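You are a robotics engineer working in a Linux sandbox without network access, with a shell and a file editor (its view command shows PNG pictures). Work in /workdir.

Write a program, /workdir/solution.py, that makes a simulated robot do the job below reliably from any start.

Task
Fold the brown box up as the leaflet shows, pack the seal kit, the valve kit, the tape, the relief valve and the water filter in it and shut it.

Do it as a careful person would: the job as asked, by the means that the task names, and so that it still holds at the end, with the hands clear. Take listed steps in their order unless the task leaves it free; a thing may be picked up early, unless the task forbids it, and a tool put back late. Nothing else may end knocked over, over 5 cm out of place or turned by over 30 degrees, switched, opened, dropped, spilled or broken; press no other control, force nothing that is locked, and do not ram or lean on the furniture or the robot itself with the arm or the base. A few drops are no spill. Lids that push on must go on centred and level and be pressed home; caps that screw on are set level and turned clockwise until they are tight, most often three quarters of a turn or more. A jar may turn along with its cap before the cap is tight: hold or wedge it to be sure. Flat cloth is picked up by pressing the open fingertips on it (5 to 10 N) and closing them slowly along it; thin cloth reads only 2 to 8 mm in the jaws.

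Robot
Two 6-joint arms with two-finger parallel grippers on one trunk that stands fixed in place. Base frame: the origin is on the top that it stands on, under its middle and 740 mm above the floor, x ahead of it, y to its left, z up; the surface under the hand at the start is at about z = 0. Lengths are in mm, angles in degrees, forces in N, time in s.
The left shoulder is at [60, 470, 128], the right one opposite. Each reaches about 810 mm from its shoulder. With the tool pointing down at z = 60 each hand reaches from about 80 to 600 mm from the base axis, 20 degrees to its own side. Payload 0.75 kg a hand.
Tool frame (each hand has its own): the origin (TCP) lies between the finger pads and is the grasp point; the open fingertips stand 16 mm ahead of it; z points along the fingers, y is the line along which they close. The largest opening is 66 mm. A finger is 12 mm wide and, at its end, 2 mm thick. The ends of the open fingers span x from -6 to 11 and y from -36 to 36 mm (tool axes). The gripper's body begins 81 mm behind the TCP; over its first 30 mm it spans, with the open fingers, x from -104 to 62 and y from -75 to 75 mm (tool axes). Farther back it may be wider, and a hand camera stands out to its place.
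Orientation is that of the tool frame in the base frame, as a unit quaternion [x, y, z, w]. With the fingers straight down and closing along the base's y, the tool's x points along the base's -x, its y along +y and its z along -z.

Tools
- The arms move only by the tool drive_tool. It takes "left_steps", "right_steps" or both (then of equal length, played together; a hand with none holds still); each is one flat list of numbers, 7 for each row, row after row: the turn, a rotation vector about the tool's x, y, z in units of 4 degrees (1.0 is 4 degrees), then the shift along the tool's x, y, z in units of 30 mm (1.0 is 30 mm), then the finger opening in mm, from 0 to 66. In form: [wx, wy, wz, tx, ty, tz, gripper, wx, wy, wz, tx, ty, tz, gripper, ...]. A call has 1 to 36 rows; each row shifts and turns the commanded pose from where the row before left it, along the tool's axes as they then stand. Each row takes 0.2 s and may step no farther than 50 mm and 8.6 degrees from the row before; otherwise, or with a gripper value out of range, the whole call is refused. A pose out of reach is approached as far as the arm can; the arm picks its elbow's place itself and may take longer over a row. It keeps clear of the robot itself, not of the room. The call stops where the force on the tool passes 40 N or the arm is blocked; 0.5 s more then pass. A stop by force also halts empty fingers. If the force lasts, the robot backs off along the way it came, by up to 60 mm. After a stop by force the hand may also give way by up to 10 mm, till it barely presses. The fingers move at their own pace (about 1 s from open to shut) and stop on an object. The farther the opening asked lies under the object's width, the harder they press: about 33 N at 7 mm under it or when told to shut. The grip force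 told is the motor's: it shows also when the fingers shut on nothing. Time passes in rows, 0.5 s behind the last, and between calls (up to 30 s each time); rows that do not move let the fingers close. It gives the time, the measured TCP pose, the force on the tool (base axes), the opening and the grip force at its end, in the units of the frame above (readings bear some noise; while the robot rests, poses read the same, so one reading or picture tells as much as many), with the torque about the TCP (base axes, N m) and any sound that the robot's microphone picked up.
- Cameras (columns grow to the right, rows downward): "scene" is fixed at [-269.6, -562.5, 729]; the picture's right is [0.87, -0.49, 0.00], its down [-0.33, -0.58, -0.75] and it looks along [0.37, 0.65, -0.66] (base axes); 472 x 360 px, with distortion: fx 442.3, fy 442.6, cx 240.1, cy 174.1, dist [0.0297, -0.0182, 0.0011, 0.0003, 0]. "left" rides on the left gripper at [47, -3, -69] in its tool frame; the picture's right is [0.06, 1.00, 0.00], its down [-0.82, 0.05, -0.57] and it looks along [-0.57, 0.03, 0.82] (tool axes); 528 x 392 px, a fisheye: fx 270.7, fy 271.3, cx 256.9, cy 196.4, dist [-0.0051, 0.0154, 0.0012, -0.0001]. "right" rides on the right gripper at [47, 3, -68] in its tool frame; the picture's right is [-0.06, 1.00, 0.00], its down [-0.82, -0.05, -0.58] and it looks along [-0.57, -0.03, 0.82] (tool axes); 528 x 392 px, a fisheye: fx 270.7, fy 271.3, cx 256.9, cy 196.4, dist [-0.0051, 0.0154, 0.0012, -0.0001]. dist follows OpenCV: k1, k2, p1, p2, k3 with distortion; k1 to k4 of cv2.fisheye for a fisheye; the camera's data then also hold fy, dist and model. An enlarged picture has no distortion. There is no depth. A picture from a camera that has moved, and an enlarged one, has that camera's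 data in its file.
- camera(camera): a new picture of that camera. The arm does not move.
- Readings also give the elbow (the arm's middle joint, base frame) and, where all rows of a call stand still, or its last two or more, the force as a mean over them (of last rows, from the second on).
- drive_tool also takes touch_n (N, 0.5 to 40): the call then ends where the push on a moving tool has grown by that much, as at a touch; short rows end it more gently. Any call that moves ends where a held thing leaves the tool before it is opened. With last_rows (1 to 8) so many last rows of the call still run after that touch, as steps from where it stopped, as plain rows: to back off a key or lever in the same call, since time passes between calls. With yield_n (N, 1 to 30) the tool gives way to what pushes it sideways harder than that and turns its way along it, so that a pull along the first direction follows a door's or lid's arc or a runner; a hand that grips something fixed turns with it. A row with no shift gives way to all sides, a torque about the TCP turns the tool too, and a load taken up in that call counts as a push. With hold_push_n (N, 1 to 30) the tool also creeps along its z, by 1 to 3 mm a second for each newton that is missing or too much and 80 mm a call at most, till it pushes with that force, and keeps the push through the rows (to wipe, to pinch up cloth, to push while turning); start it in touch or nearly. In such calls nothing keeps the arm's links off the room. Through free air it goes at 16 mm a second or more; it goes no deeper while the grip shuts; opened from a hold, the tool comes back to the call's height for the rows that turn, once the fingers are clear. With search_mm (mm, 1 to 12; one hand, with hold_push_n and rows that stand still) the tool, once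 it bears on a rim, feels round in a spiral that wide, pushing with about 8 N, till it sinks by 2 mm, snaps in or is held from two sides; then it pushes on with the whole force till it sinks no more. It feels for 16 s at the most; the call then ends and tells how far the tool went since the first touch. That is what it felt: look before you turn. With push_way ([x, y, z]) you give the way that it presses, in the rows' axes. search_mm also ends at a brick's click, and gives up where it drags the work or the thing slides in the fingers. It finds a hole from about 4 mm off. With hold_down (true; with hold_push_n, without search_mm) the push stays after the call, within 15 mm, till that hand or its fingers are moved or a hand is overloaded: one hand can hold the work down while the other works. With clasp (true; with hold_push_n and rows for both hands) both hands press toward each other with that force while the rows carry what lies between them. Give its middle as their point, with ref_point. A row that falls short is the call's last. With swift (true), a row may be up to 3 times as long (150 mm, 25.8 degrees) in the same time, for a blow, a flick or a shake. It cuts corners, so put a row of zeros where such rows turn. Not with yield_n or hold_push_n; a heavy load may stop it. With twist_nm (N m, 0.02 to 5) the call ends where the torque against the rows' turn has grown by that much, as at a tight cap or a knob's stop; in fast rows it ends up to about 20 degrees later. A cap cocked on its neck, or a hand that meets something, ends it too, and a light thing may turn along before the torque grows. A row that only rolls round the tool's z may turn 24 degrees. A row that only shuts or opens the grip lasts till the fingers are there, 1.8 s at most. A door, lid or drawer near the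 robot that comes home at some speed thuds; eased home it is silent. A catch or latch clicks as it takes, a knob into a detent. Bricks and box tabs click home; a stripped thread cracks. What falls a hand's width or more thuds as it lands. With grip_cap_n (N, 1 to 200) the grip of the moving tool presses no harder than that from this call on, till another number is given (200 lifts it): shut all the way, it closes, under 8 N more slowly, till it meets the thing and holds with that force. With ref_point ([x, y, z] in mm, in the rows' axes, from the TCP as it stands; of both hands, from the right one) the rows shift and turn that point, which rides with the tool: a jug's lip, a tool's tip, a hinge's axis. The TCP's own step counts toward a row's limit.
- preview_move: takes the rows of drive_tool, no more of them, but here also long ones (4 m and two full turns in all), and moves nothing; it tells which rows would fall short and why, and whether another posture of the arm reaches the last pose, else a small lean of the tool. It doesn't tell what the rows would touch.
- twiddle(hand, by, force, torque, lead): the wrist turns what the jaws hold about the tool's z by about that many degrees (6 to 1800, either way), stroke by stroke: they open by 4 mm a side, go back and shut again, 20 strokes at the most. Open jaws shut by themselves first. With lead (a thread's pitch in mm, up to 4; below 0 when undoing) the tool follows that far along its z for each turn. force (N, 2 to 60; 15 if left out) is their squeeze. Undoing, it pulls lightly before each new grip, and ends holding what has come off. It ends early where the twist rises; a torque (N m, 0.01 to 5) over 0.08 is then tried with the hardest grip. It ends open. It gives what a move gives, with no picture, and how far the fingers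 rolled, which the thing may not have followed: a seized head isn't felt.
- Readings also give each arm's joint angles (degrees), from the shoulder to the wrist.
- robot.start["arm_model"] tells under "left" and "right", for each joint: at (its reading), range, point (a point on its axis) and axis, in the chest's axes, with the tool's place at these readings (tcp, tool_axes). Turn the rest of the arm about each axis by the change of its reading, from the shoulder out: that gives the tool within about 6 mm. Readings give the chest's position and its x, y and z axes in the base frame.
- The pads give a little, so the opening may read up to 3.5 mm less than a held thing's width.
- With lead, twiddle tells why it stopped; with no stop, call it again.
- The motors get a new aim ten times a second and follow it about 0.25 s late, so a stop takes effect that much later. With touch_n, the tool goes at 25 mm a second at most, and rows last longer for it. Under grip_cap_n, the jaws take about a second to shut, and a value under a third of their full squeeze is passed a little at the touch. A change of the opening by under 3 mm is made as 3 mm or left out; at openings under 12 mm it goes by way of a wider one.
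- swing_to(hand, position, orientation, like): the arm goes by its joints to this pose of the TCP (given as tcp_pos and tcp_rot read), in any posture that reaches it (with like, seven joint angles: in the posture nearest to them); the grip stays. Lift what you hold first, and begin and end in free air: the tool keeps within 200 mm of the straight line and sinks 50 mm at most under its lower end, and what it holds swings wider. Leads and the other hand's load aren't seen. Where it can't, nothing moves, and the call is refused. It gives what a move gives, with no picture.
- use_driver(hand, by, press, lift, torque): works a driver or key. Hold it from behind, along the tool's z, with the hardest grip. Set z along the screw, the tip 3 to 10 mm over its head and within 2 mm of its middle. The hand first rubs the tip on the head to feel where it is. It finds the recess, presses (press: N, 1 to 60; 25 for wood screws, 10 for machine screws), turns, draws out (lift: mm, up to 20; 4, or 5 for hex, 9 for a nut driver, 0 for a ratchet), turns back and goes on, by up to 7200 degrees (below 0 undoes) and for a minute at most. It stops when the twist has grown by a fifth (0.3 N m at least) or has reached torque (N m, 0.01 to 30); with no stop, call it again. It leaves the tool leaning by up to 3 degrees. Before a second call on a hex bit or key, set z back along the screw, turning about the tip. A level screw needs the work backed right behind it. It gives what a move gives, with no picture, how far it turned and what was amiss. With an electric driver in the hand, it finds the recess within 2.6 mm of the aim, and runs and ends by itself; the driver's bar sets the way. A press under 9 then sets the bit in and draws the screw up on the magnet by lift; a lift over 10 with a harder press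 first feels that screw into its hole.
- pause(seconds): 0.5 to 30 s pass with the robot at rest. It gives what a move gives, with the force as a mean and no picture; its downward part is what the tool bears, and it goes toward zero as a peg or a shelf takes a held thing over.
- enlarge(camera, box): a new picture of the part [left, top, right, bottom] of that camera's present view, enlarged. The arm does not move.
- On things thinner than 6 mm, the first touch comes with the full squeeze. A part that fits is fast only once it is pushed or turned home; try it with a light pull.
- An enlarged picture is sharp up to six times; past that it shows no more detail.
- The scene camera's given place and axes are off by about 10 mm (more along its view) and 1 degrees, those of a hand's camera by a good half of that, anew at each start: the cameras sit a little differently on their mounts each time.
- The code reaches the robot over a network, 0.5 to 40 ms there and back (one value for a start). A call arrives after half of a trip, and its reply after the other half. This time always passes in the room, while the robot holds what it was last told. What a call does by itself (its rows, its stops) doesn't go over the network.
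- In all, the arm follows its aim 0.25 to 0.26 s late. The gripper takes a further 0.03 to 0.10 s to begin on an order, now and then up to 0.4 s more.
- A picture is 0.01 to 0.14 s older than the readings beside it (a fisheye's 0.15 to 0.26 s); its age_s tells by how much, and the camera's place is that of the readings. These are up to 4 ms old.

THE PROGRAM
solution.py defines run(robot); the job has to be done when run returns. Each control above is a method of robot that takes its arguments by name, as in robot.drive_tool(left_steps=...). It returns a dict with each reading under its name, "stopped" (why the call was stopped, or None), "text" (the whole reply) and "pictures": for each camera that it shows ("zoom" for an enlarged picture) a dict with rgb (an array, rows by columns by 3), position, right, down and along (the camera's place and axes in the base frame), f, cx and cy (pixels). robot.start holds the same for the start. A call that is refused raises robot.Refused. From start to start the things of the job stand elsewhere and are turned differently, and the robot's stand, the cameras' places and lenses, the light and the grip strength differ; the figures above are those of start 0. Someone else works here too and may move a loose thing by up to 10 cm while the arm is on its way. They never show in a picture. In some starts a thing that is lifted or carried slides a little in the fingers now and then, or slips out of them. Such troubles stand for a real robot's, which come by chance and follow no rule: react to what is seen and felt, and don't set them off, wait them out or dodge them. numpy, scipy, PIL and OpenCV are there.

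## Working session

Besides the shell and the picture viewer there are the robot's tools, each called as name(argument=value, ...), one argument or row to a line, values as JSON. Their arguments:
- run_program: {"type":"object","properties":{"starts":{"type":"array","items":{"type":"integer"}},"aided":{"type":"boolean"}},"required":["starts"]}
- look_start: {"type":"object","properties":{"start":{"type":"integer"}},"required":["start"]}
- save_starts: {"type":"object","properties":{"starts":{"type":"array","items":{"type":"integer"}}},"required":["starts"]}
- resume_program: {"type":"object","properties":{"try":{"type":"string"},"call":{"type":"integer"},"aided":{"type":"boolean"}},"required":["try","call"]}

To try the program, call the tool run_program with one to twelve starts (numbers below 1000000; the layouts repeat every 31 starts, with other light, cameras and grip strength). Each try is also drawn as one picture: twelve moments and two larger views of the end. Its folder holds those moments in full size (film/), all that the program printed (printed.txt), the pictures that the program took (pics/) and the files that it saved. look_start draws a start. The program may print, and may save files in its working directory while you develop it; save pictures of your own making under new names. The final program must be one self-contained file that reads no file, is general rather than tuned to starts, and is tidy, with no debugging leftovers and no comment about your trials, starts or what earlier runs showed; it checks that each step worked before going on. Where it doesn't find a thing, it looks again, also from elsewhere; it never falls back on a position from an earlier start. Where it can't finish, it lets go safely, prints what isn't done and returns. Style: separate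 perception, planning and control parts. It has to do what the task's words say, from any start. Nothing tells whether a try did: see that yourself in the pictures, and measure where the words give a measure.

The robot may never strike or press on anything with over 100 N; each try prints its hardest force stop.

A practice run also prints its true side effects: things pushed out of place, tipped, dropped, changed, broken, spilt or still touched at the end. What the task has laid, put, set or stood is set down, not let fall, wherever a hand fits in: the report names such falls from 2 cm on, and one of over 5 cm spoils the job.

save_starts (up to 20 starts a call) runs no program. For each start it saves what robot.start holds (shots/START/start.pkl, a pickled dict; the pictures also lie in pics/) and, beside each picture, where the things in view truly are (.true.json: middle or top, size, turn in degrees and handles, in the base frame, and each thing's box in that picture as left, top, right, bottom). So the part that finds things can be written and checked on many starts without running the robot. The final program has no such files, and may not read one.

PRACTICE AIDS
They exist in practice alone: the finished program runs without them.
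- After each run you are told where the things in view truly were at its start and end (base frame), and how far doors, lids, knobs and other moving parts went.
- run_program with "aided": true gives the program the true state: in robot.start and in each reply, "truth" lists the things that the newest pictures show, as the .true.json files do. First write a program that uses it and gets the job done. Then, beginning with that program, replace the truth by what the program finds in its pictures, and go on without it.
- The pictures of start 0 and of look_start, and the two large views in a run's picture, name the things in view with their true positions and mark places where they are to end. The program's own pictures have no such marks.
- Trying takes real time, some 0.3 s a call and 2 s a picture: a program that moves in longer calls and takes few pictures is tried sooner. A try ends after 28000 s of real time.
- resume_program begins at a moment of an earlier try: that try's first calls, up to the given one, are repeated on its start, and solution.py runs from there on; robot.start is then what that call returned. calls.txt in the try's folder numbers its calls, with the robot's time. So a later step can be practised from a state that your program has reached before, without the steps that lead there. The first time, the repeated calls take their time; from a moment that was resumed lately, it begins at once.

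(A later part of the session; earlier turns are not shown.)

```bash
cd /workdir && cat src/e_planning.py
```

```text
# ======================================================================================
# Planning
# ======================================================================================

AMPLE = 18.0        # more free space than this round an arm counts for nothing
RANDOM = np.random.default_rng(0)


@dataclass(frozen=True)
class Aim:
    """The tool's point `contact` is to be at `point`, pushing with `force`; gap None keeps the grip.

    `box` is how the box stands by then, where the hand changes that.
    """
    point: np.ndarray
    tool: np.ndarray
    gap: float = None
    force: np.ndarray = field(default_factory=ZERO.copy)
    contact: np.ndarray = field(default_factory=TIP.copy)
    speed: float = None
    box: Box = None

    @property
    def tcp(self):
        return self.point - self.tool @ self.contact

    def moved(self, shift, **changes):
        """The same aim shifted, and without force or speed of its own unless they are given."""
        return replace(self, **{"point": self.point + shift, "force": ZERO, "speed": None, **changes})

    def backed(self, by, **changes):
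        """The same aim drawn back along the fingers."""
        return self.moved(-by * self.tool[:, 2], **changes)


def posture(roll, lean=0.0, toward=0.0):
    """The downward tool, rolled about the vertical, its fingers then leant toward a bearing."""
    return turn(turn(Z, toward) @ -Y, lean) @ turn(Z, roll) @ DOWN


def segment_distance(points, start, end):
    share = np.clip((points - start) @ (end - start) / ((end - start) ** 2).sum(), 0, 1)
    return np.linalg.norm(points - start - share[..., None] * (end - start), axis=-1)


def mast_distance(points):
    return np.minimum(segment_distance(points, vec(0, 0, 60), vec(-170, 0, 700)) - 36,
                      np.maximum(np.hypot(points[..., 0], points[..., 1]) - 48, points[..., 2] - 55))


@dataclass
class Room:
    """What stands on the table, as far as it is known."""
    shoulders: list
    box: Box
    leaflet: Placed = None
    board: Placed = None
    doubt: float = 0.0      # how far leaflet and board may be from where they are taken to be

    def distance(self, points):
        """Distance from everything that must not be touched: camera mast, leaflet and spares."""
        return np.minimum(self.things_distance(points), mast_distance(points))

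    def holds(self, place):
        """Whether a place lies within the walls of the box."""
        return (np.abs(self.box.local(place.at(0, 0, 0))[:2]) < (95, 72)).all()

    def level(self, place):
        """The height of what a thing at this place lies on."""
        on_board = (np.abs(self.board.local(place.at(0, 0, 0))) < BOARD).all()
        return CARD if self.holds(place) else BOARD[2] * on_board

    def things_distance(self, points):
        nearest = np.full(points.shape[:-1], 1e3)
        if self.leaflet:
            local = self.leaflet.local(points)
            face = (local - vec(0, -LEAFLET[1], 0)) @ unit(vec(0, -LEAFLET[2], LEAFLET[1] + LEAFLET_TOP))
            nearest = np.minimum(nearest, np.maximum(block_distance(local, LEAFLET * vec(-1, -1, 0), LEAFLET), face))
        for size in (BOARD, LOAD) if self.board else ():
            nearest = np.minimum(nearest, block_distance(self.board.local(points), size * vec(-1, -1, 0), size))
        return nearest - self.doubt

    def plinth_distance(self, points):
        """Distance from the arms' own turrets and base plates."""
        nearest = np.full(points.shape[:-1], 1e3)
        for shoulder in self.shoulders:
            local = points - shoulder * vec(1, 1, 0)
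            nearest = np.minimum.reduce([
                nearest, segment_distance(local, ZERO, shoulder * Z) - 66, np.linalg.norm(points - shoulder, axis=-1) - 86,
                np.maximum(np.hypot(local[..., 0], local[..., 1]) - 108, local[..., 2] - 20),
                block_distance(local, vec(-200, -55, 0), vec(0, 55, 65))])
        return nearest


class Planner:
    """Finds postures and ways for one arm among the things on the table and the other arm."""

    def __init__(self, arm, room, other_balls=None):
        self.arm, self.room, self.other_balls = arm, room, other_balls

    def clearance(self, q, gap, box=None, spared=None):
        """Free space round the arm for each row of joint angles.

        With `spared`, the fingers are at work: they may touch the table and all panels but those.
        """
        centres, radii = self.arm.balls(np.atleast_2d(q), gap)
        box, fingers = box or self.room.box, 2 * len(FINGER_BALLS)
        free = np.minimum(centres[..., 2], box.distance(centres))
        if spared is not None:
            free[:, :fingers] = box.distance(centres[:, :fingers], spared) + 8
        free = np.minimum.reduce([free, self.room.distance(centres), mast_distance(self.arm.as_read(centres)) - 3])
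        free[:, :-LINK_BALLS] = np.minimum(free, self.room.plinth_distance(centres))[:, :-LINK_BALLS]
        if self.other_balls:
            between = cdist(centres.reshape(-1, 3), self.other_balls[0]) - self.other_balls[1]
            free = np.minimum(free, between.min(1).reshape(free.shape) - 5)
        return (free - radii).min(1)

    def ease(self, q):
        """For each row of joint angles, a penalty for awkward joints, in mm of free space."""
        room = self.arm.kinematics.room(q)
        awkward = np.maximum(12 - room, 0) + np.maximum(30 - q[:, 4], 0) + np.maximum(50 - q[:, 2], 0)
        return np.where((room < 2) | (q[:, 4] < 12), -100.0, -0.2 * awkward - 0.01 * np.abs(q[:, 3]))

    def assess(self, motions, boxes, spared=()):
        """For motions of equally many aims: their merits, and the balls that the arm sweeps."""
        count = len(motions[0])
        q = self.arm.joints_for([aim for motion in motions for aim in motion])
        merits = self.ease(q).reshape(-1, count).min(1)
        q = q.reshape(-1, count, 6)
        merits -= 100 * (np.abs(np.diff(q, axis=1)).max((1, 2), initial=0) > 120)
        merits -= 0.01 * np.abs(q[:, 0] - self.arm.q).sum(1)
        free, swept = np.full(len(motions), AMPLE), []
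        for k, aim in enumerate(motions[0]):
            gap = self.arm.gap if aim.gap is None else aim.gap
            for box in [aim.box] if aim.box else boxes:
                free = np.minimum(free, self.clearance(q[:, k], gap, box, spared))
            swept.append(self.arm.balls(q[:, k], gap))
        return merits + free, np.concatenate([c for c, _ in swept], 1), np.concatenate([r for _, r in swept])

    def route(self, goal, gap):
        """Joint angles to pass through on a free way to the goal, or None."""
        start = self.arm.q
        if self.clearance(goal, gap)[0] < -3:
            return None
        needed = min(25.0, self.clearance([start, goal], gap).min() - 2)
        ways = [[start, goal]]
        lifts = (0, 40, 90, 160, 240)
        for before, after in itertools.product(lifts, lifts):
            ways.append([start, self.raised(start, before), self.raised(goal, after), goal])
        for _ in range(150):
            between = np.array([self.raised(start, RANDOM.uniform(0, 120)), self.raised((start + goal) / 2, 120),
                                self.raised(goal, RANDOM.uniform(0, 120))])
            between += RANDOM.normal(size=(3, 6)) * np.outer((0.2, 1, 0.2), (20, 25, 25, 15, 25, 30))
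            ways.append([start, *between, goal])
        ways.sort(key=lambda way: np.linalg.norm(np.diff(way, axis=0) * vec(1, 1, 1, .3, .4, .2), axis=1).sum())
        best, most = None, -np.inf
        for way in ways:
            q = np.vstack([np.linspace(a, b, 2 + int(np.abs((b - a) * vec(1, 1, 1, .5, .5, .3)).max() / 2.5))
                           for a, b in zip(way, way[1:])])
            if self.arm.kinematics.room(q).min() < min(0, self.arm.kinematics.room(start)):
                continue
            if self.clearance(q[::5], gap).min() > most and self.clearance(q, gap).min() > most:
                best, most = way, self.clearance(q, gap).min()
                if most >= needed:
                    break
        return best if most >= min(needed, 4) else None

    def raised(self, q, height):
        """The same wrist angles with the wrist so much higher."""
        tcp, tool = self.arm.kinematics.forward(q)
        higher = self.arm.kinematics.inverse(tcp + height * Z, tool, q)
        if self.arm.kinematics.room(higher) > 2 and higher[4] > 12:
            return higher
        return q - vec(0, height / 10, 0, 0, 0, 0)

    def lookouts(self, targets, distances, count):
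        """Free postures from which the hand's camera sees one of the targets."""
        place, axes = self.arm.mount
        gaze = axes @ unit(vec(0, -0.3, 1))     # above the fingers, which fill the picture's foot
        aims = []
        for _ in range(count):
            target = targets[RANDOM.integers(len(targets))]
            away = target - self.arm.kinematics.shoulder
            bearing = atan2(away[1], away[0])
            tool = posture(bearing + RANDOM.uniform(-110, 110), RANDOM.uniform(0, 50),
                           bearing + RANDOM.uniform(-130, 130))
            aims.append(Aim(target, tool, contact=place + RANDOM.uniform(*distances) * gaze))
        q = self.arm.joints_for(aims)
        steep = np.array([(aim.tool @ gaze)[2] < -0.6 for aim in aims])
        q = q[steep & (self.arm.kinematics.room(q) > 10) & (q[:, 4] > 22) & (np.abs(q[:, 3]) < 70)]
        if not len(q) or self.clearance(q, OPEN).max() <= 35:
            raise Trouble(f"the {self.arm.hand} hand has nowhere to look from")
        return q[self.clearance(q, OPEN) > 35]


def spread_out(postures, count):
    """So many of the postures as unlike each other as can be, in the order of their roll."""
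    scaled = postures * vec(2, 2, 2, 1.5, 1.5, 0.5)
    chosen = [np.linalg.norm(scaled - scaled.mean(0), axis=1).argmin()]
    while len(chosen) < min(count, len(postures)):
        chosen.append(cdist(scaled, scaled[chosen]).min(1).argmax())
    return sorted(postures[chosen], key=lambda q: q[5])


def best_pair(first, second):
    """Merit and indices of the best motions of two arms that keep clear of each other."""
    (merits, centres, radii), (other_merits, other_centres, other_radii) = first, second
    others = np.argsort(-other_merits)[:300]
    best = -np.inf, 0, 0
    for index in np.argsort(-merits)[:12]:
        apart = (cdist(other_centres[others].reshape(-1, 3), centres[index]) - radii).min(1)
        apart = np.minimum((apart.reshape(len(others), -1) - other_radii).min(1) - 5, AMPLE)
        parts = np.array([np.full(len(others), merits[index]), other_merits[others], apart])
        total = parts.min(0) + 0.3 * (parts.mean(0) - parts.min(0))
        best = max(best, (total.max(), index, others[total.argmax()]))
    note("pair", round(best[0], 1), round(merits[best[1]], 1), round(other_merits[best[2]], 1))
    return best


def facing(fingers, closing):
    """The tool whose fingers point one way and close along another."""
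    return np.column_stack([np.cross(closing, fingers), closing, fingers])


def across(box, panel, lean, side):
    """The tool that closes across a panel's crease, its fingers leaning toward the box's middle."""
    outward = box.axes @ vec(*PANELS[panel].outward, 0)
    return facing(-Z * cos(lean) - outward * sin(lean), side * (outward * cos(lean) - Z * sin(lean)))


def pressing_aims(box, spots, shoulder):
    """Ways to press the base down with both open fingertips at one of the spots."""
    aims = []
    for spot, lean, aside, roll in itertools.product(spots, (10, 22, 34, 46), range(-75, 76, 25), (0, 180)):
        point = box.point("base", spot) + 4.75 * sin(lean) * Z
        toward = atan2(*(point - shoulder)[1::-1]) + aside
        aims.append(Aim(point, posture(toward + roll, lean, toward), OPEN))
    return aims


def lever(crease, spot):
    return (spot - PANELS[crease].spot(0, 0)) @ vec(*PANELS[crease].outward, 0)


def lifting_aims(box, crease, panel, along, side, angle, squeeze, lean=12):
    """One open finger is set on the table at a panel's edge, pressed against it and taken up with it."""
    edge = PANELS[panel].spot(PANELS[panel].width(along), along)
    start, outward = box.point(panel, edge), box.axes @ vec(*PANELS[panel].outward, 0)
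    contact = TIP + side * OPEN / 2 * Y + start[2] / cos(lean + 6) * vec(0, 0.1 * side, -1)
    down = Aim(start, across(box, panel, lean, side), OPEN, -7 * Z - squeeze[0] * outward, contact, 10)
    aims = [down.moved((6 + start[2] * sin(lean + 6)) * outward, force=-10 * Z, speed=15), down]
    for bend in np.linspace(0, angle - box.angles[crease], 9)[1:]:
        bent = box.folded({crease: box.angles[crease] + bend})
        out, inner = bent.directions(panel)
        force = (min(1, bend / 20) * 0.8 * PANELS[crease].moment / lever(crease, edge) * inner
                 - np.interp(bend, (5, angle - box.angles[crease]), squeeze) * out)
        aims.append(replace(down, point=bent.point(panel, edge), force=force, speed=15 + 2 * start[2]))
    return aims


def pushing_aim(box, panel, along, side, lean, gap, force, overlap=14):
    """The back of a finger behind a panel's free edge."""
    out, inner = box.directions(panel)
    edge, tool = box.point(panel, PANELS[panel].spot(PANELS[panel].width(along), along)), across(box, panel, lean, side)
    back = -tool[:, 2] * cos(22) - side * tool[:, 1] * sin(22)
    up = back if back @ inner > 0 else out
    overlap = min(overlap, (edge[2] - 1) / max(up[2], 0.01))
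    return Aim(edge - overlap * up, tool, gap, force, TIP - (gap / 2 + 1.3) * side * Y, box=box)


def folding_aims(box, panel, along, side, angle):
    """Shut fingers take a panel from where it stands round to the angle."""
    start, push, aims = box.angles[panel], PANELS[panel].moment / (PANELS[panel].width(along) - 10), []
    for now in np.linspace(start, angle, 10):
        bent = box.folded({panel: now})
        out, inner = bent.directions(panel)
        force = push * ((min(1, (now - start) / 25) + max(0, now - 135) / 16) * inner - max(0, 1.6 - now / 50) * out)
        aims.append(pushing_aim(bent, panel, along, side, min(22, 11 + now / 6), 0.0, force))
    return aims


def rolling_aims(box, side):
    """One finger pushes the front wall up and takes the inner wall over and down; the other closes in behind."""
    aims = []
    for share in np.linspace(0, 1, 6):
        bent = box.folded({"front": box.angles["front"] * (1 - share) + 86 * share})
        aims.append(pushing_aim(bent, "inner", 0, side, 14, min(OPEN, 20 + 80 * share), 2 * share * bent.directions("inner")[1]))
    for bend in range(155, int(max(14, min(box.angles["rim"] + box.angles["inner"], 120))), -10)[::-1]:
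        rim = min(max(bend / 2, bend - 13), 96)
        bent = box.folded({"front": 88, "rim": rim, "inner": bend - rim})
        gap = min(OPEN, box.local(bent.point("inner", PANELS["inner"].spot(42, 0)))[1] + 92 + (155 - bend) / 3)
        force = (np.interp(bend, (15, 75, 115, 155), (3, 6, 9, 7)) * bent.directions("inner")[1]
                 + np.interp(bend, (75, 115, 155), (-3, 0, -4)) * Z)
        aims.append(pushing_aim(bent, "inner", 0, side, 14 - bend / 13, gap, force, min(14, 20 - bend / 13)))
    return aims


def latching_aim(box, side, lean):
    """The fingers squeeze the double wall. As they lean further, they lift its tabs across the base."""
    return Aim(box.at(0, -75, 14), across(box, "front", lean, side), 0.0)


def pinching_aims(box, panel, spots, inward, leans=(0, -15, 15, -30, 30)):
    """Ways to take a panel between the fingertips at one of the spots, coming in along `inward`."""
    rotation = box.frames[panel][0]
    return [Aim(box.point(panel, spot + CARD / 2 * Z), rotation @ facing(turn(Z, lean) @ inward, side * Z), 26.0)
            for spot, lean, side in itertools.product(spots, leans, (1, -1))]


def carried(aim, box, there, panel="base"):
    """The aim of a hand that holds a panel, once the box has got there."""
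    (rotation, shift), (new_rotation, new_shift) = box.frames[panel], there.frames[panel]
    change = new_rotation @ rotation.T
    return Aim(change @ (aim.point - shift) + new_shift, change @ aim.tool, contact=aim.contact, box=there)


def passing(box, angles, count):
    """So many stages of the box on its way to these angles, from how it stands on."""
    return [box.folded({name: box.angles[name] + share * (angle - box.angles[name]) for name, angle in angles.items()})
            for share in np.linspace(0, 1, count)]


def creasing_aims(box, wing, side, lean):
    """The fingers come down beside a raised wing, sweep it inward astride the lid and squeeze it flat."""
    out = PANELS[wing].outward[0]
    tool = box.frames["lid"][0] @ facing(turn(Z, -lean * out) @ -Y, side * Z)
    aims = [Aim(box.point("lid", vec(out * x, 255, z)), tool, gap, -push * out * box.axes @ X, speed=20 if push else 60)
            for x, z, gap, push in ((143, 7, 44, 0), (125, 7, 44, 0), (92, 8, 44, 4), (90, 7, 22, 3), (89, 3, 0, 2))]
    return [aims[0].backed(32)] + aims


def drawing_aims(box, along, index, bend):
    """The flap of the rocked box is pinched, bent up a little, and drawn round the back crease as the box comes level.

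    The pull keeps the lid's own crease straight until the back wall stands. A little bend is then put into it,
    which leaves the lid steep enough for the hand to get at its wings.
    """
    start = box.folded({"flap": bend})
    grip = pinching_aims(start, "flap", [vec(along, 312, 0)], -Y, (0, -20, 20, -40, 40))[index]
    stages = passing(start, {"back": 88, "lid": max(box.angles["lid"], 12), "flap": -8}, 10)
    stages += passing(stages[-1], {"back": 90, "lid": 29, "flap": -18}, 3)[1:]
    aims = [carried(grip, start, there.tipped(-box.tip * level, "front"), "flap")
            for there, level in zip(stages[1:], (0, 0.1, 0.2, 0.4, 0.6, 0.8, 1, 1, 1, 1, 1))]
    return [replace(grip, gap=OPEN)] + [replace(aim, force=pull * aim.box.directions("lid")[0])
                                        for aim, pull in zip(aims, [4] * 9 + [1, 0])]


def lowering_aims(boxes, side, lean, tilt):
    """One finger pushes the lid over from behind. The other comes down behind the back wall and keeps the box there."""
    aims = []
    for box in boxes:
        slope = box.lid_slope
        reach = np.interp(slope, (90, 130, 146, 154, 165, 180), (131, 62, 57, 62, 58, 56))
        force = np.interp(slope, (55, 100), (0, 250)) / reach * box.directions("lid")[1]
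        aim = pushing_aim(box, "lid", 0, side, np.interp(slope, (50, 100, 135), (lean, 24, 35)),
                          np.interp(slope, (90, 125), (0, OPEN)), force, 153 - reach)
        aims.append(replace(aim, tool=turn(aim.tool[:, 1], side * tilt) @ aim.tool))
    return aims


def tucking_aims(boxes, tool):
    """The tip of the shut fingers on the flap's outer face."""
    return [Aim(np.maximum(box.point("flap", vec(0, 316, -2)), (-np.inf, -np.inf, 64)), tool, 50.0, box=box,
                force=(box.angles["flap"] - boxes[0].angles["flap"]) / 9 * box.directions("flap")[1]) for box in boxes]


def taking_aim(place, z, side, gap, shoulder):
    """The hand across a thing's length, its fingertips just off the surface at height z.

    Close to its own shoulder the hand leans away from it.
    """
    away = (place.at(0, 0, 0) - shoulder) * vec(1, 1, 0)
    lean = np.clip((184 - np.linalg.norm(away)) / 1.6, 0, 14)
    tool = turn(np.cross(Z, unit(away)), lean) @ facing(-Z, side * place.axes @ Y)
    return Aim(place.at(0, 0, z + max(4.0, 1 + abs(tool[2, 1]) * gap / 2)), tool, gap)


def footprint(name, place, fingers=0.0):
    """Points over a spare, and so far out to both sides of its middle."""
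    length, width, _ = SPARES[name].size
    spots = [(x * length, y * width) for x in np.linspace(-0.5, 0.5, 5) for y in np.linspace(-0.5, 0.5, 4)]
    return np.array([place.at(x, y, 0) for x, y in spots + [(0, side * (width / 2 + fingers)) for side in (1, -1)]])


def wall_room(name, place):
    """How far a spare at this place of the box's frame is out of the way of walls, wings and flap."""
    return -block_distance(footprint(name, place), vec(-89, -66, -99), vec(89, 75, 99)).max()


def free_berth(name, packed):
    """The spare's own berth, or the nearest free place if another one has come to lie there."""
    def merit(place):
        points = footprint(name, place, 7)
        free = [block_distance(there.local(points), -vec(*SPARES[other].size) / 2, vec(*SPARES[other].size) / 2).min()
                for other, there in packed.items()]
        return min(3, wall_room(name, place), *free) - 0.02 * place.off(own)

    own = SPARES[name].berth
    if merit(own) > 0:
        return own
    return max((Placed(*place) for place in itertools.product(range(-60, 61, 6), range(-40, 49, 6), (0, 90))), key=merit)


def sliding_room(room, box, places, rising):
    """Free space round the box for each row of x, y and yaw.

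    Flat card slides under the robot's feet: only the `rising` panels have to be clear of those.
    """
    points = box.local(EDGES.place(box)[0][::4])
    high = np.isin(np.array(list(PANELS))[EDGES.panel[::4]], rising)
    points = np.einsum("nij,pj->npi", turn(Z, places[:, 2]), points) + (places * vec(1, 1, 0))[:, None]
    return np.minimum.reduce([room.things_distance(points).min(1) + 4, room.distance(points[:, high]).min(1),
                              room.plinth_distance(points[:, high]).min(1), np.full(len(places), 14)])


def berth(room, wish, rising):
    """A place near the wished one where the box is clear of things."""
    place = vec(wish.x, wish.y, wish.yaw)
    best = place
    for step, count in ((vec(5, 5, 2), 7), (vec(1.5, 1.5, 0.5), 3)):
        places = best + step * np.array(list(itertools.product(range(-count, count + 1), repeat=3)))
        free = sliding_room(room, wish, places, rising)
        best = places[(free - 0.15 * np.linalg.norm((places - place) * vec(1, 1, 3), axis=1)).argmax()]
    note("berth", best, round(sliding_room(room, wish, best[None], rising)[0]))
    return replace(wish, x=best[0], y=best[1], yaw=best[2])


def sliding_way(room, goal, rising):
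    """The places to slide the box through on the freest way to the goal."""
    start, end = (vec(box.x, box.y, box.yaw) for box in (room.box, goal))
    middles = start + (end - start) * np.array(list(itertools.product((0.5, 0, 1, 1.5), (0.5, 0.1, 0.9), (0.5, 0, 1, 1.5))))
    free = [sliding_room(room, goal, np.r_[np.linspace(start, middle, 8), np.linspace(middle, end, 8)], rising).min()
            for middle in middles]
    middle = middles[np.argmax(np.round(free))]
    note("way", middle, round(max(free)))
    return [replace(goal, x=middle[0], y=middle[1], yaw=middle[2]), goal]
```

```bash
cd /workdir && cat src/f_control.py src/g_cell.py
```

```text
# ======================================================================================
# Control
# ======================================================================================

class Link:
    """The calls to the robot, and its latest readings."""

    def __init__(self, robot):
        self.robot = robot
        self.readings = robot.start
        self.arms = []

    def call(self, name, **arguments):
        try:
            reply = getattr(self.robot, name)(**arguments)
        except self.robot.Refused as refusal:
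            raise Trouble(f"{name} was refused: {refusal}") from refusal
        if "left_tcp_pos" in reply:
            self.readings = reply
        return reply


class Arm:
    """Moves one hand to true poses, allowing for the errors, sag and friction of its soft joints."""

    WEIGHTS = vec(22.7, 14.2, 9.4, -1.7)                # N, to go with Kinematics.weight_levers
    SAG = vec(0, 0.14, 0.11, 0.3, 0.3, 0)               # degrees for each N m of weight
    GIVE = vec(0.7, 0.125, 0.135, 0.4, 0.8, 3.0)        # degrees for each N m of push
    LAG = vec(0.28, 0.38, 0.55, 0.18, 0.15, 0.35)       # degrees that friction holds a joint back
    LOADED_LAG = vec(0, 0.035, 0, 0, 0, 0)              # the same for each N m of weight

    def __init__(self, link, hand):
        self.link, self.hand = link, hand
        link.arms.append(self)
        start = link.readings
        self.kinematics = Kinematics(start["arm_model"][hand], vec(*start["chest position"]))
        self.errors = ArmErrors()
        tcp, tool = self.read_pose()
        camera = View(hand, start["pictures"][hand])
        self.mount = (camera.position - tcp) @ tool, tool.T @ camera.axes
        self.gap, self.load = OPEN, None
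        self.restart()

    def restart(self, tool=None):
        """Takes the arm as it stands. A stop leaves the robot commanding about that place, and the same `tool`."""
        self.q = self.joints()
        self.aim = self.pose()
        self.lead, self.bias = np.zeros(6), np.zeros(6)
        tcp, standing = self.command(self.q, ZERO, TIP)
        self.commanded = tcp, standing if tool is None else tool
        self.in_step = False

    def read(self, name):
        return self.link.readings[f"{self.hand}_{name}"]

    def read_pose(self):
        return vec(*self.read("tcp_pos")), Rotation.from_quat(self.read("tcp_rot")).as_matrix()

    def read_joints(self):
        rounded = np.array(self.read("joint angles"))[Kinematics.REAL_JOINTS] * self.kinematics.signs
        return self.kinematics.inverse(*self.read_pose(), rounded)

    def joints(self):
        return self.read_joints() + self.errors.joints

    def aim_of(self, q, contact=TIP):
        tcp, tool = self.kinematics.forward(q)
        return Aim(tcp + self.errors.base + tool @ contact, tool, contact=contact)

    def pose(self, contact=TIP):
        """Where the hand truly is."""
        return self.aim_of(self.joints(), contact)

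    def miss(self):
        """From the last aim to where its point truly is."""
        return self.pose(self.aim.contact).point - self.aim.point

    def joints_for(self, aims, near=None):
        return self.kinematics.inverse(np.array([aim.tcp for aim in aims]) - self.errors.base,
                                       np.array([aim.tool for aim in aims]), near)

    def balls(self, q=None, gap=None):
        centres, radii = arm_balls(self.kinematics, self.joints() if q is None else q,
                                   self.read("finger_gap") if gap is None else gap, self.load)
        return centres + self.errors.base, radii

    def as_read(self, points):
        """About where the robot itself takes these points of the arm to be."""
        shoulder = self.kinematics.shoulder
        return (points - self.errors.base - shoulder) @ turn(Z, self.errors.joints[0]) + shoulder

    def command(self, q, force, contact):
        """The pose to ask for so that the joints come to rest at q and push with the force."""
        weight = self.kinematics.weight_levers(q) @ self.WEIGHTS
        return self.kinematics.forward(
            q - self.errors.joints - self.bias - self.SAG * weight
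            + self.lead * (self.LAG + self.LOADED_LAG * np.abs(weight))
            + self.GIVE * self.kinematics.torques(q, contact, force))

    def advance(self, q, aim):
        """Takes one small step as commanded; gives its shift and turn in the tool's former axes."""
        self.lead = np.clip(self.lead + (q - self.q) / 0.08, -1, 1)
        self.q, self.aim = q, aim
        self.gap = self.gap if aim.gap is None else aim.gap
        (tcp, tool), self.commanded = self.commanded, self.command(q, aim.force, aim.contact)
        return (self.commanded[0] - tcp) @ tool, to_rotvec(tool.T @ self.commanded[1])

    def step_counts(self, aims, speed):
        """How many rows it takes from aim to aim at so many mm a second."""
        counts = []
        for last, aim in zip([self.aim] + aims, aims):
            pace = aim.speed or speed
            counts.append(1 + int(max(np.linalg.norm(aim.point - last.tcp - last.tool @ aim.contact) / (0.2 * pace),
                                      np.linalg.norm(to_rotvec(last.tool.T @ aim.tool)) / min(7.0, 0.3 * pace),
                                      np.linalg.norm(aim.force - last.force) / 6)))
        return counts

    def steps_along(self, aims, speed=60.0, counts=None):
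        """Steps that run straight from aim to aim."""
        steps = []
        for last, aim, count in zip([self.aim] + aims, aims, counts or self.step_counts(aims, speed)):
            start, twist = last.tcp + last.tool @ aim.contact, to_rotvec(last.tool.T @ aim.tool)
            for share in np.arange(1, count + 1) / count:
                steps.append(replace(aim, point=start + share * (aim.point - start),
                                     tool=last.tool @ from_rotvec(share * twist),
                                     force=last.force + share * (aim.force - last.force)))
        joints = self.joints_for(steps, self.q)
        if self.kinematics.room(joints).min() < min(0, self.kinematics.room(self.q)) - 1:
            raise Trouble(f"the {self.hand} arm does not reach")
        return list(zip(joints, steps))

    def steps_through(self, way, gap=None):
        """Steps that run through a list of joint angles, easing in and out."""
        way = np.array(way)
        change = np.abs(np.diff(way, axis=0))
        length = np.r_[0, np.cumsum(np.linalg.norm(change / vec(4.5, 5, 7, 8, 9, 8), axis=1) + 1e-6)]
        pace = np.ones(int(length[-1]) + 3)
        pace[[0, -2, -1]] = 0.5, 0.6, 0.25
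        along = np.cumsum(pace) / pace.sum() * length[-1]
        joints = np.array([np.interp(along, length, way[:, k]) for k in range(6)]).T
        return [(q, replace(self.aim_of(q), gap=gap)) for q in joints]

    def follow(self, aims, speed=60.0, rest=0, **options):
        return play({self: self.steps_along(aims, speed)}, rest, **options)

    def shift(self, by, speed=60.0, rest=0, **changes):
        return self.follow([self.aim.moved(by, **changes)], speed, rest)

    def grip(self, gap, **options):
        """Moves the fingers only; gives the opening that they come to."""
        play({self: [(self.q, replace(self.aim, gap=gap))]}, **options)
        return self.read("finger_gap")

    def trim(self):
        """In free air: takes what the joints are still off by into all further commands."""
        off = self.joints() - self.q
        self.bias = np.clip(self.bias + 0.8 * off, -1.5, 1.5)
        self.q = self.joints()

    def swing(self, q):
        """Goes there by the robot's own joint move, after which its command is known exactly."""
        self.lead, self.bias = np.sign(q - self.joints()), np.zeros(6)
        tcp, tool = self.command(q, ZERO, TIP)
        like = np.insert(q * self.kinematics.signs, 2, 0)
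        reply = self.link.call("swing_to", hand=self.hand, position=tcp.tolist(), like=like.tolist(),
                               orientation=Rotation.from_matrix(tool).as_quat().tolist())
        self.q, self.aim, self.commanded, self.in_step = q, self.aim_of(q), (tcp, tool), True
        if reply["stopped"]:
            self.restart()
            raise Trouble(reply["stopped"])


def play(steps, rest=0, leeway=12.0, **options):
    """Runs steps for one arm or for both together, then so many still rows; gives the replies' text.

    Card that comes free of the fingers stops both arms, and so does a row that falls short. The steps then
    go on, unless a load was lost or rows have fallen short by more than the leeway in all.
    """
    link, count = next(iter(steps)).link, max(map(len, steps.values())) + rest
    steps = {arm: own + own[-1:] * (count - len(own)) for arm, own in steps.items()}
    rows, step_of_row, states = {arm: [] for arm in steps}, [], []
    for index in range(count):
        moves = {arm: arm.advance(*own[index]) for arm, own in steps.items()}
        parts = 1 + int(max(max(np.linalg.norm(shift) / 48, np.linalg.norm(twist) / 8.4)
                            for shift, twist in moves.values()))
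        step_of_row += [index] * parts
        states.append([(arm.q, arm.aim, arm.lead, arm.gap, arm.commanded) for arm in link.arms])
        for arm, (shift, twist) in moves.items():
            rows[arm] += [[*(twist / parts / 4), *(shift / parts / 30 @ from_rotvec(twist * k / parts)), arm.gap]
                          for k in range(parts)]
    text = ""
    for first in range(0, len(step_of_row), 36):
        batch = {f"{arm.hand}_steps": np.ravel(own[first:first + 36]).tolist() for arm, own in rows.items()}
        reply = link.call("drive_tool", **batch, **options)
        text, stopped = text + reply["text"], reply["stopped"]
        if not stopped and "out of reach" not in reply["text"]:
            continue
        row = re.search(r"(?:stopped in|the arm can:) rows? (\d+)", reply["text"])
        index = step_of_row[:first + (int(row.group(1)) if row else 36)][-1]
        for arm, state in zip(link.arms, states[index]):
            arm.q, arm.aim, arm.lead, arm.gap, arm.commanded = state
            arm.in_step = False
        if stopped:
            left = {arm: steps[arm][index:] if arm in steps else [(arm.q, arm.aim)] for arm in link.arms}
            for arm in link.arms:
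                arm.restart(arm.commanded[1])
            if "left the tool" not in stopped:
                raise Trouble(stopped)
            if any(arm.load for arm in steps):
                raise Trouble("a thing has slipped from the fingers")
        else:
            left = {arm: own[index + 1:] for arm, own in steps.items() if index + 1 < count}
            short = re.search(r"short by ([\d.]+) mm and ([\d.]+)", reply["text"])
            leeway -= max(1.0, sum(map(float, short.groups()))) if short else 7
            if leeway < 0:
                raise Trouble("a move fell short")
        return text + (play(left, leeway=leeway) if left else "")
    return text


def together(ways, speed=60.0):
    """Takes both hands through equally many aims, so that they reach each pair at the same time."""
    counts = np.max([arm.step_counts(aims, speed) for arm, aims in ways.items()], 0).tolist()
    return play({arm: arm.steps_along(aims, counts=counts) for arm, aims in ways.items()})


MIDDLE = (120.0, 0.0, 0.0)      # of the part of the table that the hands reach


class Cell:
    """Both arms, the cameras and what is known of the table."""

    def __init__(self, robot):
        self.link = Link(robot)
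        self.arms = {hand: Arm(self.link, hand) for hand in ("left", "right")}
        self.back, self.front = self.arms.values()      # the arms at the box's lid and at its front wall
        self.room = Room([arm.kinematics.shoulder for arm in self.arms.values()], Box(*MIDDLE))
        self.gains = dict.fromkeys(("scene", *self.arms), 1.0)
        self.scene = self.view("scene", robot.start["pictures"]["scene"])
        self.balance([self.scene], colour_gains([self.scene]))

    @property
    def box(self):
        return self.room.box

    def other(self, arm):
        return self.arms["left" if arm.hand == "right" else "right"]

    def assess(self, arm, motions, boxes=None, spared=()):
        return Planner(arm, self.room).assess(motions, boxes or [self.box], spared)

    def choose(self, arm, styles, motion, spared=()):
        """The style of a motion that suits an arm best while the other one stays where it is."""
        merits = [Planner(arm, self.room, self.other(arm).balls()).assess([motion(style)], [self.box], spared)[0][0]
                  for style in styles]
        note("merit", round(max(merits), 1), styles[np.argmax(merits)])
        if max(merits) < -9:
            raise Trouble(f"the {arm.hand} hand has no room to work")
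        return styles[np.argmax(merits)]

    def travel(self, goals):
        """Takes one arm or both through free air to their aims, by way of their rest if need be."""
        for arm, aim in goals.items():
            if aim.gap is not None and aim.gap < arm.gap - 10:
                arm.grip(aim.gap)
        if not (self.try_travel(goals)
                or self.try_travel({arm: self.resting(arm) for arm in goals}) and self.try_travel(goals)):
            raise Trouble("an arm has no free way")
        for arm in goals:
            if not arm.in_step:
                arm.swing(arm.q)

    def try_travel(self, goals):
        """Moves the arms together if they can, else in turn; tells whether there was a way."""
        joints = {arm: arm.joints_for([aim])[0] for arm, aim in goals.items()}
        gaps = {arm: max(arm.read("finger_gap"), aim.gap or 0) for arm, aim in goals.items()}

        def steps(arm, other_balls=None):
            way = Planner(arm, self.room, other_balls).route(joints[arm], gaps[arm])
            return way and arm.steps_through(way, goals[arm].gap)

        for arm in goals:
            arm.bias = np.zeros(6)
        if len(goals) == 2:
            both = {arm: steps(arm) for arm in goals}
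            if all(both.values()) and self.pass_freely(both, gaps):
                play(both)
                return True
        for first in goals:
            second = self.other(first)
            plan = {first: steps(first, second.balls())}
            if plan[first] and second in goals:
                plan[second] = steps(second, first.balls(joints[first], gaps[first]))
            if all(plan.values()):
                for arm, own in plan.items():
                    play({arm: own})
                return True
        return False

    @staticmethod
    def pass_freely(steps, gaps):
        apart = []
        for index in range(max(map(len, steps.values()))):
            (centres, radii), (other_centres, other_radii) = (
                arm.balls(own[min(index, len(own) - 1)][0], gaps[arm]) for arm, own in steps.items())
            apart.append((cdist(centres, other_centres) - radii[:, None] - other_radii).min())
        return min(apart) > max(8, min(35, apart[0] - 2, apart[-1] - 2))

    def wait(self, seconds=0.5):
        return self.link.call("pause", seconds=seconds)["text"]

    def view(self, camera, picture=None):
        picture = picture or self.link.call("camera", camera=camera)["pictures"][camera]
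        view = View(camera, picture, self.gains[camera])
        view.hands = tuple(np.concatenate(parts) for parts in zip(*(arm.balls() for arm in self.arms.values())))
        return view

    def balance(self, views, gains):
        """Corrects the colours of these views and of all that their camera takes from now on."""
        self.gains[views[0].camera] *= gains
        for view in views:
            view.rgb, view.maps = view.rgb * gains, {}

    def look(self, arm):
        """A picture by the hand's camera, with that camera's true place."""
        view = self.view(arm.hand)
        view.joints = arm.read_joints()
        view.position, view.axes = arm.errors.camera_place(arm.kinematics, view)
        return view

    def zoom(self, point, width):
        """An enlarged picture by the scene camera of so many mm round a point."""
        scene = self.scene
        half = vec(0.5, 0.38) * width * scene.focal / np.linalg.norm(point - scene.position)
        size = vec(*scene.rgb.shape[1::-1])
        middle = np.clip(scene.project(point), np.minimum(half, size / 2), np.maximum(size - half, size / 2))
        corners = np.r_[np.maximum(middle - half, 0), np.minimum(middle + half, size)]
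        reply = self.link.call("enlarge", camera="scene", box=corners.astype(int).tolist())
        view = self.view("scene", reply["pictures"]["zoom"])
        view.position, view.axes = scene.position, scene.axes @ scene.told[1].T @ view.axes
        return view

    def resting(self, arm):
        """The open hand high and drawn back to its own side."""
        toward = self.box.at(0, 0, 0) - arm.kinematics.shoulder
        return replace(arm.aim_of(vec(0.8 * atan2(toward[1], toward[0]), -28, 108, 0, 85, 0)), gap=OPEN)

    def rest(self):
        self.travel({arm: self.resting(arm) for arm in self.arms.values()})

    def let_go(self, *arms):
        """Takes the push off these hands, loosens their grip and draws them back from the work."""
        for arm in arms:
            with suppress(Trouble):
                arm.load = None
                arm.follow([arm.aim.moved(ZERO, gap=None)])
                arm.grip(min(OPEN, arm.read("finger_gap") + 16), grip_cap_n=200)
                if arm.aim.point[2] < 200:
                    ways = [[arm.aim.backed(by, gap=None), arm.aim.backed(by).moved((60 - by) * Z, gap=None)]
                            for by in (45, 20, 0)]
                    arm.follow(ways[self.assess(arm, ways, spared=None)[0].argmax()])

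    def survey(self):
        """Looks for blank, leaflet and board in the scene picture; tells whether all are seen."""
        box, share = search_box([self.scene], Box(*MIDDLE), 300, 180)
        if share < 0.2:
            return False
        self.room.box = fit_box([self.scene], box, {"x": 5, "y": 5, "yaw": 2}, (3,))
        self.back, self.front = sorted(self.arms.values(), key=lambda arm: -box.local(arm.kinematics.shoulder)[1])
        return self.find_furniture([self.scene])

    def find_furniture(self, views):
        """The leaflet faces the blank from its right; the board may lie anywhere."""
        beside = Placed(*self.box.at(350, -110, 0)[:2], self.box.yaw - 90)
        found = (search([(view, [LEAFLET_BORDER]) for view in views], beside, 240, 50, 20),
                 search([(view, [BOARD_BORDER]) for view in views], Placed(*MIDDLE), 380, 90, 20))
        self.room.leaflet, self.room.board = (place if share > 0.22 else None for place, share in found)
        return bool(self.room.leaflet and self.room.board)

    def view_blank(self):
        """Pictures of the flat blank from several postures of both arms."""
        postures = []
        for arm, end in ((self.back, 1), (self.front, -1)):
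            targets = [self.box.at(x, end * y, 0) for x in (-110, 0, 110) for y in (-30, 60, 130)]
            postures.append(spread_out(Planner(arm, self.room).lookouts(targets, (170, 260), 900), 5))
        views = []
        for pair in zip(*postures):
            goals = {arm: arm.aim_of(q) for arm, q in zip((self.back, self.front), pair)}
            crowded = Planner(self.back, self.room, self.front.balls(pair[1])).clearance(pair[0], OPEN)[0] < 40
            for lookers in ([[arm] for arm in goals] if crowded else [goals]):
                with suppress(Trouble):
                    self.travel({arm: goals[arm] if arm in lookers else self.resting(arm) for arm in goals})
                    self.wait()
                    views += [self.look(arm) for arm in lookers]
        return views

    def calibrate(self, views):
        """Learns the errors of arms and hand cameras from the flat blank; tells whether all fits."""
        errors, sightings = {}, []
        for hand, arm in self.arms.items():
            own = [view for view in views if view.camera == hand]
            if len(own) < 3:
                return False
            self.balance(own, colour_gains(own))
            errors[hand] = ArmErrors(np.r_[np.zeros(9), camera_shift(own, arm.mount), ZERO])
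            for view in own:
                view.position, view.axes = errors[hand].camera_place(arm.kinematics, view)
                edges = align_view(view, self.box)
                if len(edges[0]) > 40:
                    sightings.append((view, edges))
            if sum(view.camera == hand for view, _ in sightings) < 3:
                return False
        errors, box, miss = fit_arm_errors({hand: arm.kinematics for hand, arm in self.arms.items()},
                                           sightings, errors, self.box)
        note("calib", [len(edges[0]) for _, edges in sightings], round(miss, 2))
        if miss > 0.6:
            return False
        self.room.box = box
        for hand, arm in self.arms.items():
            arm.errors = errors[hand]
            arm.swing(arm.q)
        return True

    def get_ready(self):
        """Finds the things on the table and calibrates all cameras; looks anew where that fails."""
        for _ in range(4):
            self.room.doubt = 25.0
            seen, before = self.survey(), self.scene
            for arm in self.arms.values():
                arm.swing(Planner(arm, self.room).raised(arm.q, 30))
            self.rest()
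            views = self.view_blank() if seen else []
            self.rest()
            self.scene = self.view("scene")
            if seen and self.relocated([self.scene]).off(self.box) < 8 and self.calibrate(views):
                self.balance([before, self.scene], card_gains(self.scene, align_view(self.scene, self.box)))
                before.position, before.axes = self.scene.position, self.scene.axes
                self.room.doubt = 0.0
                if self.find_furniture([before, self.scene]):
                    return
        raise Trouble("the blank, the leaflet and the board are not all seen")

    def relocated(self, views):
        """The box where its silhouette is, if that is plainly not where it was taken to be."""
        found, share = search_box(views, self.box, 110, 35)
        return found if share > max(0.1, 1.4 * search_box(views, self.box, 2, 1, 2)[1] + 0.03) else self.box

    def measure(self, doubtful=(), loose=(), slack=5.0):
        """Looks with all cameras where the box is. `doubtful` creases may stand at any angle."""
        self.wait()
        views = [self.look(arm) for arm in self.arms.values()] + [self.zoom(self.box.at(0, 30, 30), 560)]
        box = self.relocated(views)
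        spreads = {"x": slack, "y": slack, "yaw": slack / 2.5, **dict.fromkeys(loose, 5.0)}
        if doubtful:
            silhouettes = Silhouettes(views)
            if "lid" in doubtful:
                box = silhouettes.scan_lid(box)
                spreads.update(dict.fromkeys(("back", "lid", "flap"), 8.0))
            for name in [name for name in doubtful if name not in spreads]:
                box = silhouettes.scan(fit_box(views, box, spreads), {name: range(0, 121, 4)})
                spreads[name] = 5.0
        self.room.box = fit_box(views, box, spreads)

    def approach(self, goals, loose=()):
        """Travels to aims at the box and makes sure that it has stayed in its place meanwhile."""
        planned = self.box
        self.travel(goals)
        self.measure([], loose)
        if self.box.off(planned) > 12:
            raise Trouble("the box is not where it was")
        for arm in goals:
            arm.trim()

    def spot_spare(self, name, views, near, reach, needed=0.48):
        """The spare where these views show it, or None."""
        place, share = search_spare(views, name, near, reach, self.room.level(near))
        if self.room.level(place) != self.room.level(near):
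            place, share = search_spare(views, name, place, 20, self.room.level(place))
        note("spot", name, views[0].camera, round(place.x), round(place.y), round(place.yaw), round(float(share), 2))
        return place if share > needed else None

    def find_spare(self, name):
        board = self.room.board
        return self.spot_spare(name, [self.zoom(board.at(0, 0, 0), 560)], board, 170) or self.hunt_spare(name)

    def hunt_spare(self, name):
        """The front hand looks for a spare from above: on the board, in the box and on the table round them."""
        arm, board = self.front, self.room.board
        shoulder = arm.kinematics.shoulder
        bearing = atan2(*(board.at(0, 0, 0) - shoulder)[1::-1])
        around = [Placed(*(shoulder + 330 * turn(Z, bearing + by) @ X)[:2], 0) for by in (-40, 0, 40)]
        for near in (board, self.box, *around, self.box, board):
            with suppress(Trouble):
                postures = Planner(arm, self.room, self.back.balls()).lookouts([near.at(0, 0, 0)], (230, 290), 200)
                self.travel({arm: replace(arm.aim_of(spread_out(postures, 1)[0]), gap=OPEN)})
                self.wait()
                if place := self.spot_spare(name, [self.look(arm)], near, 190):
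                    return place
        raise Trouble(f"the {name} is nowhere to be seen")
```

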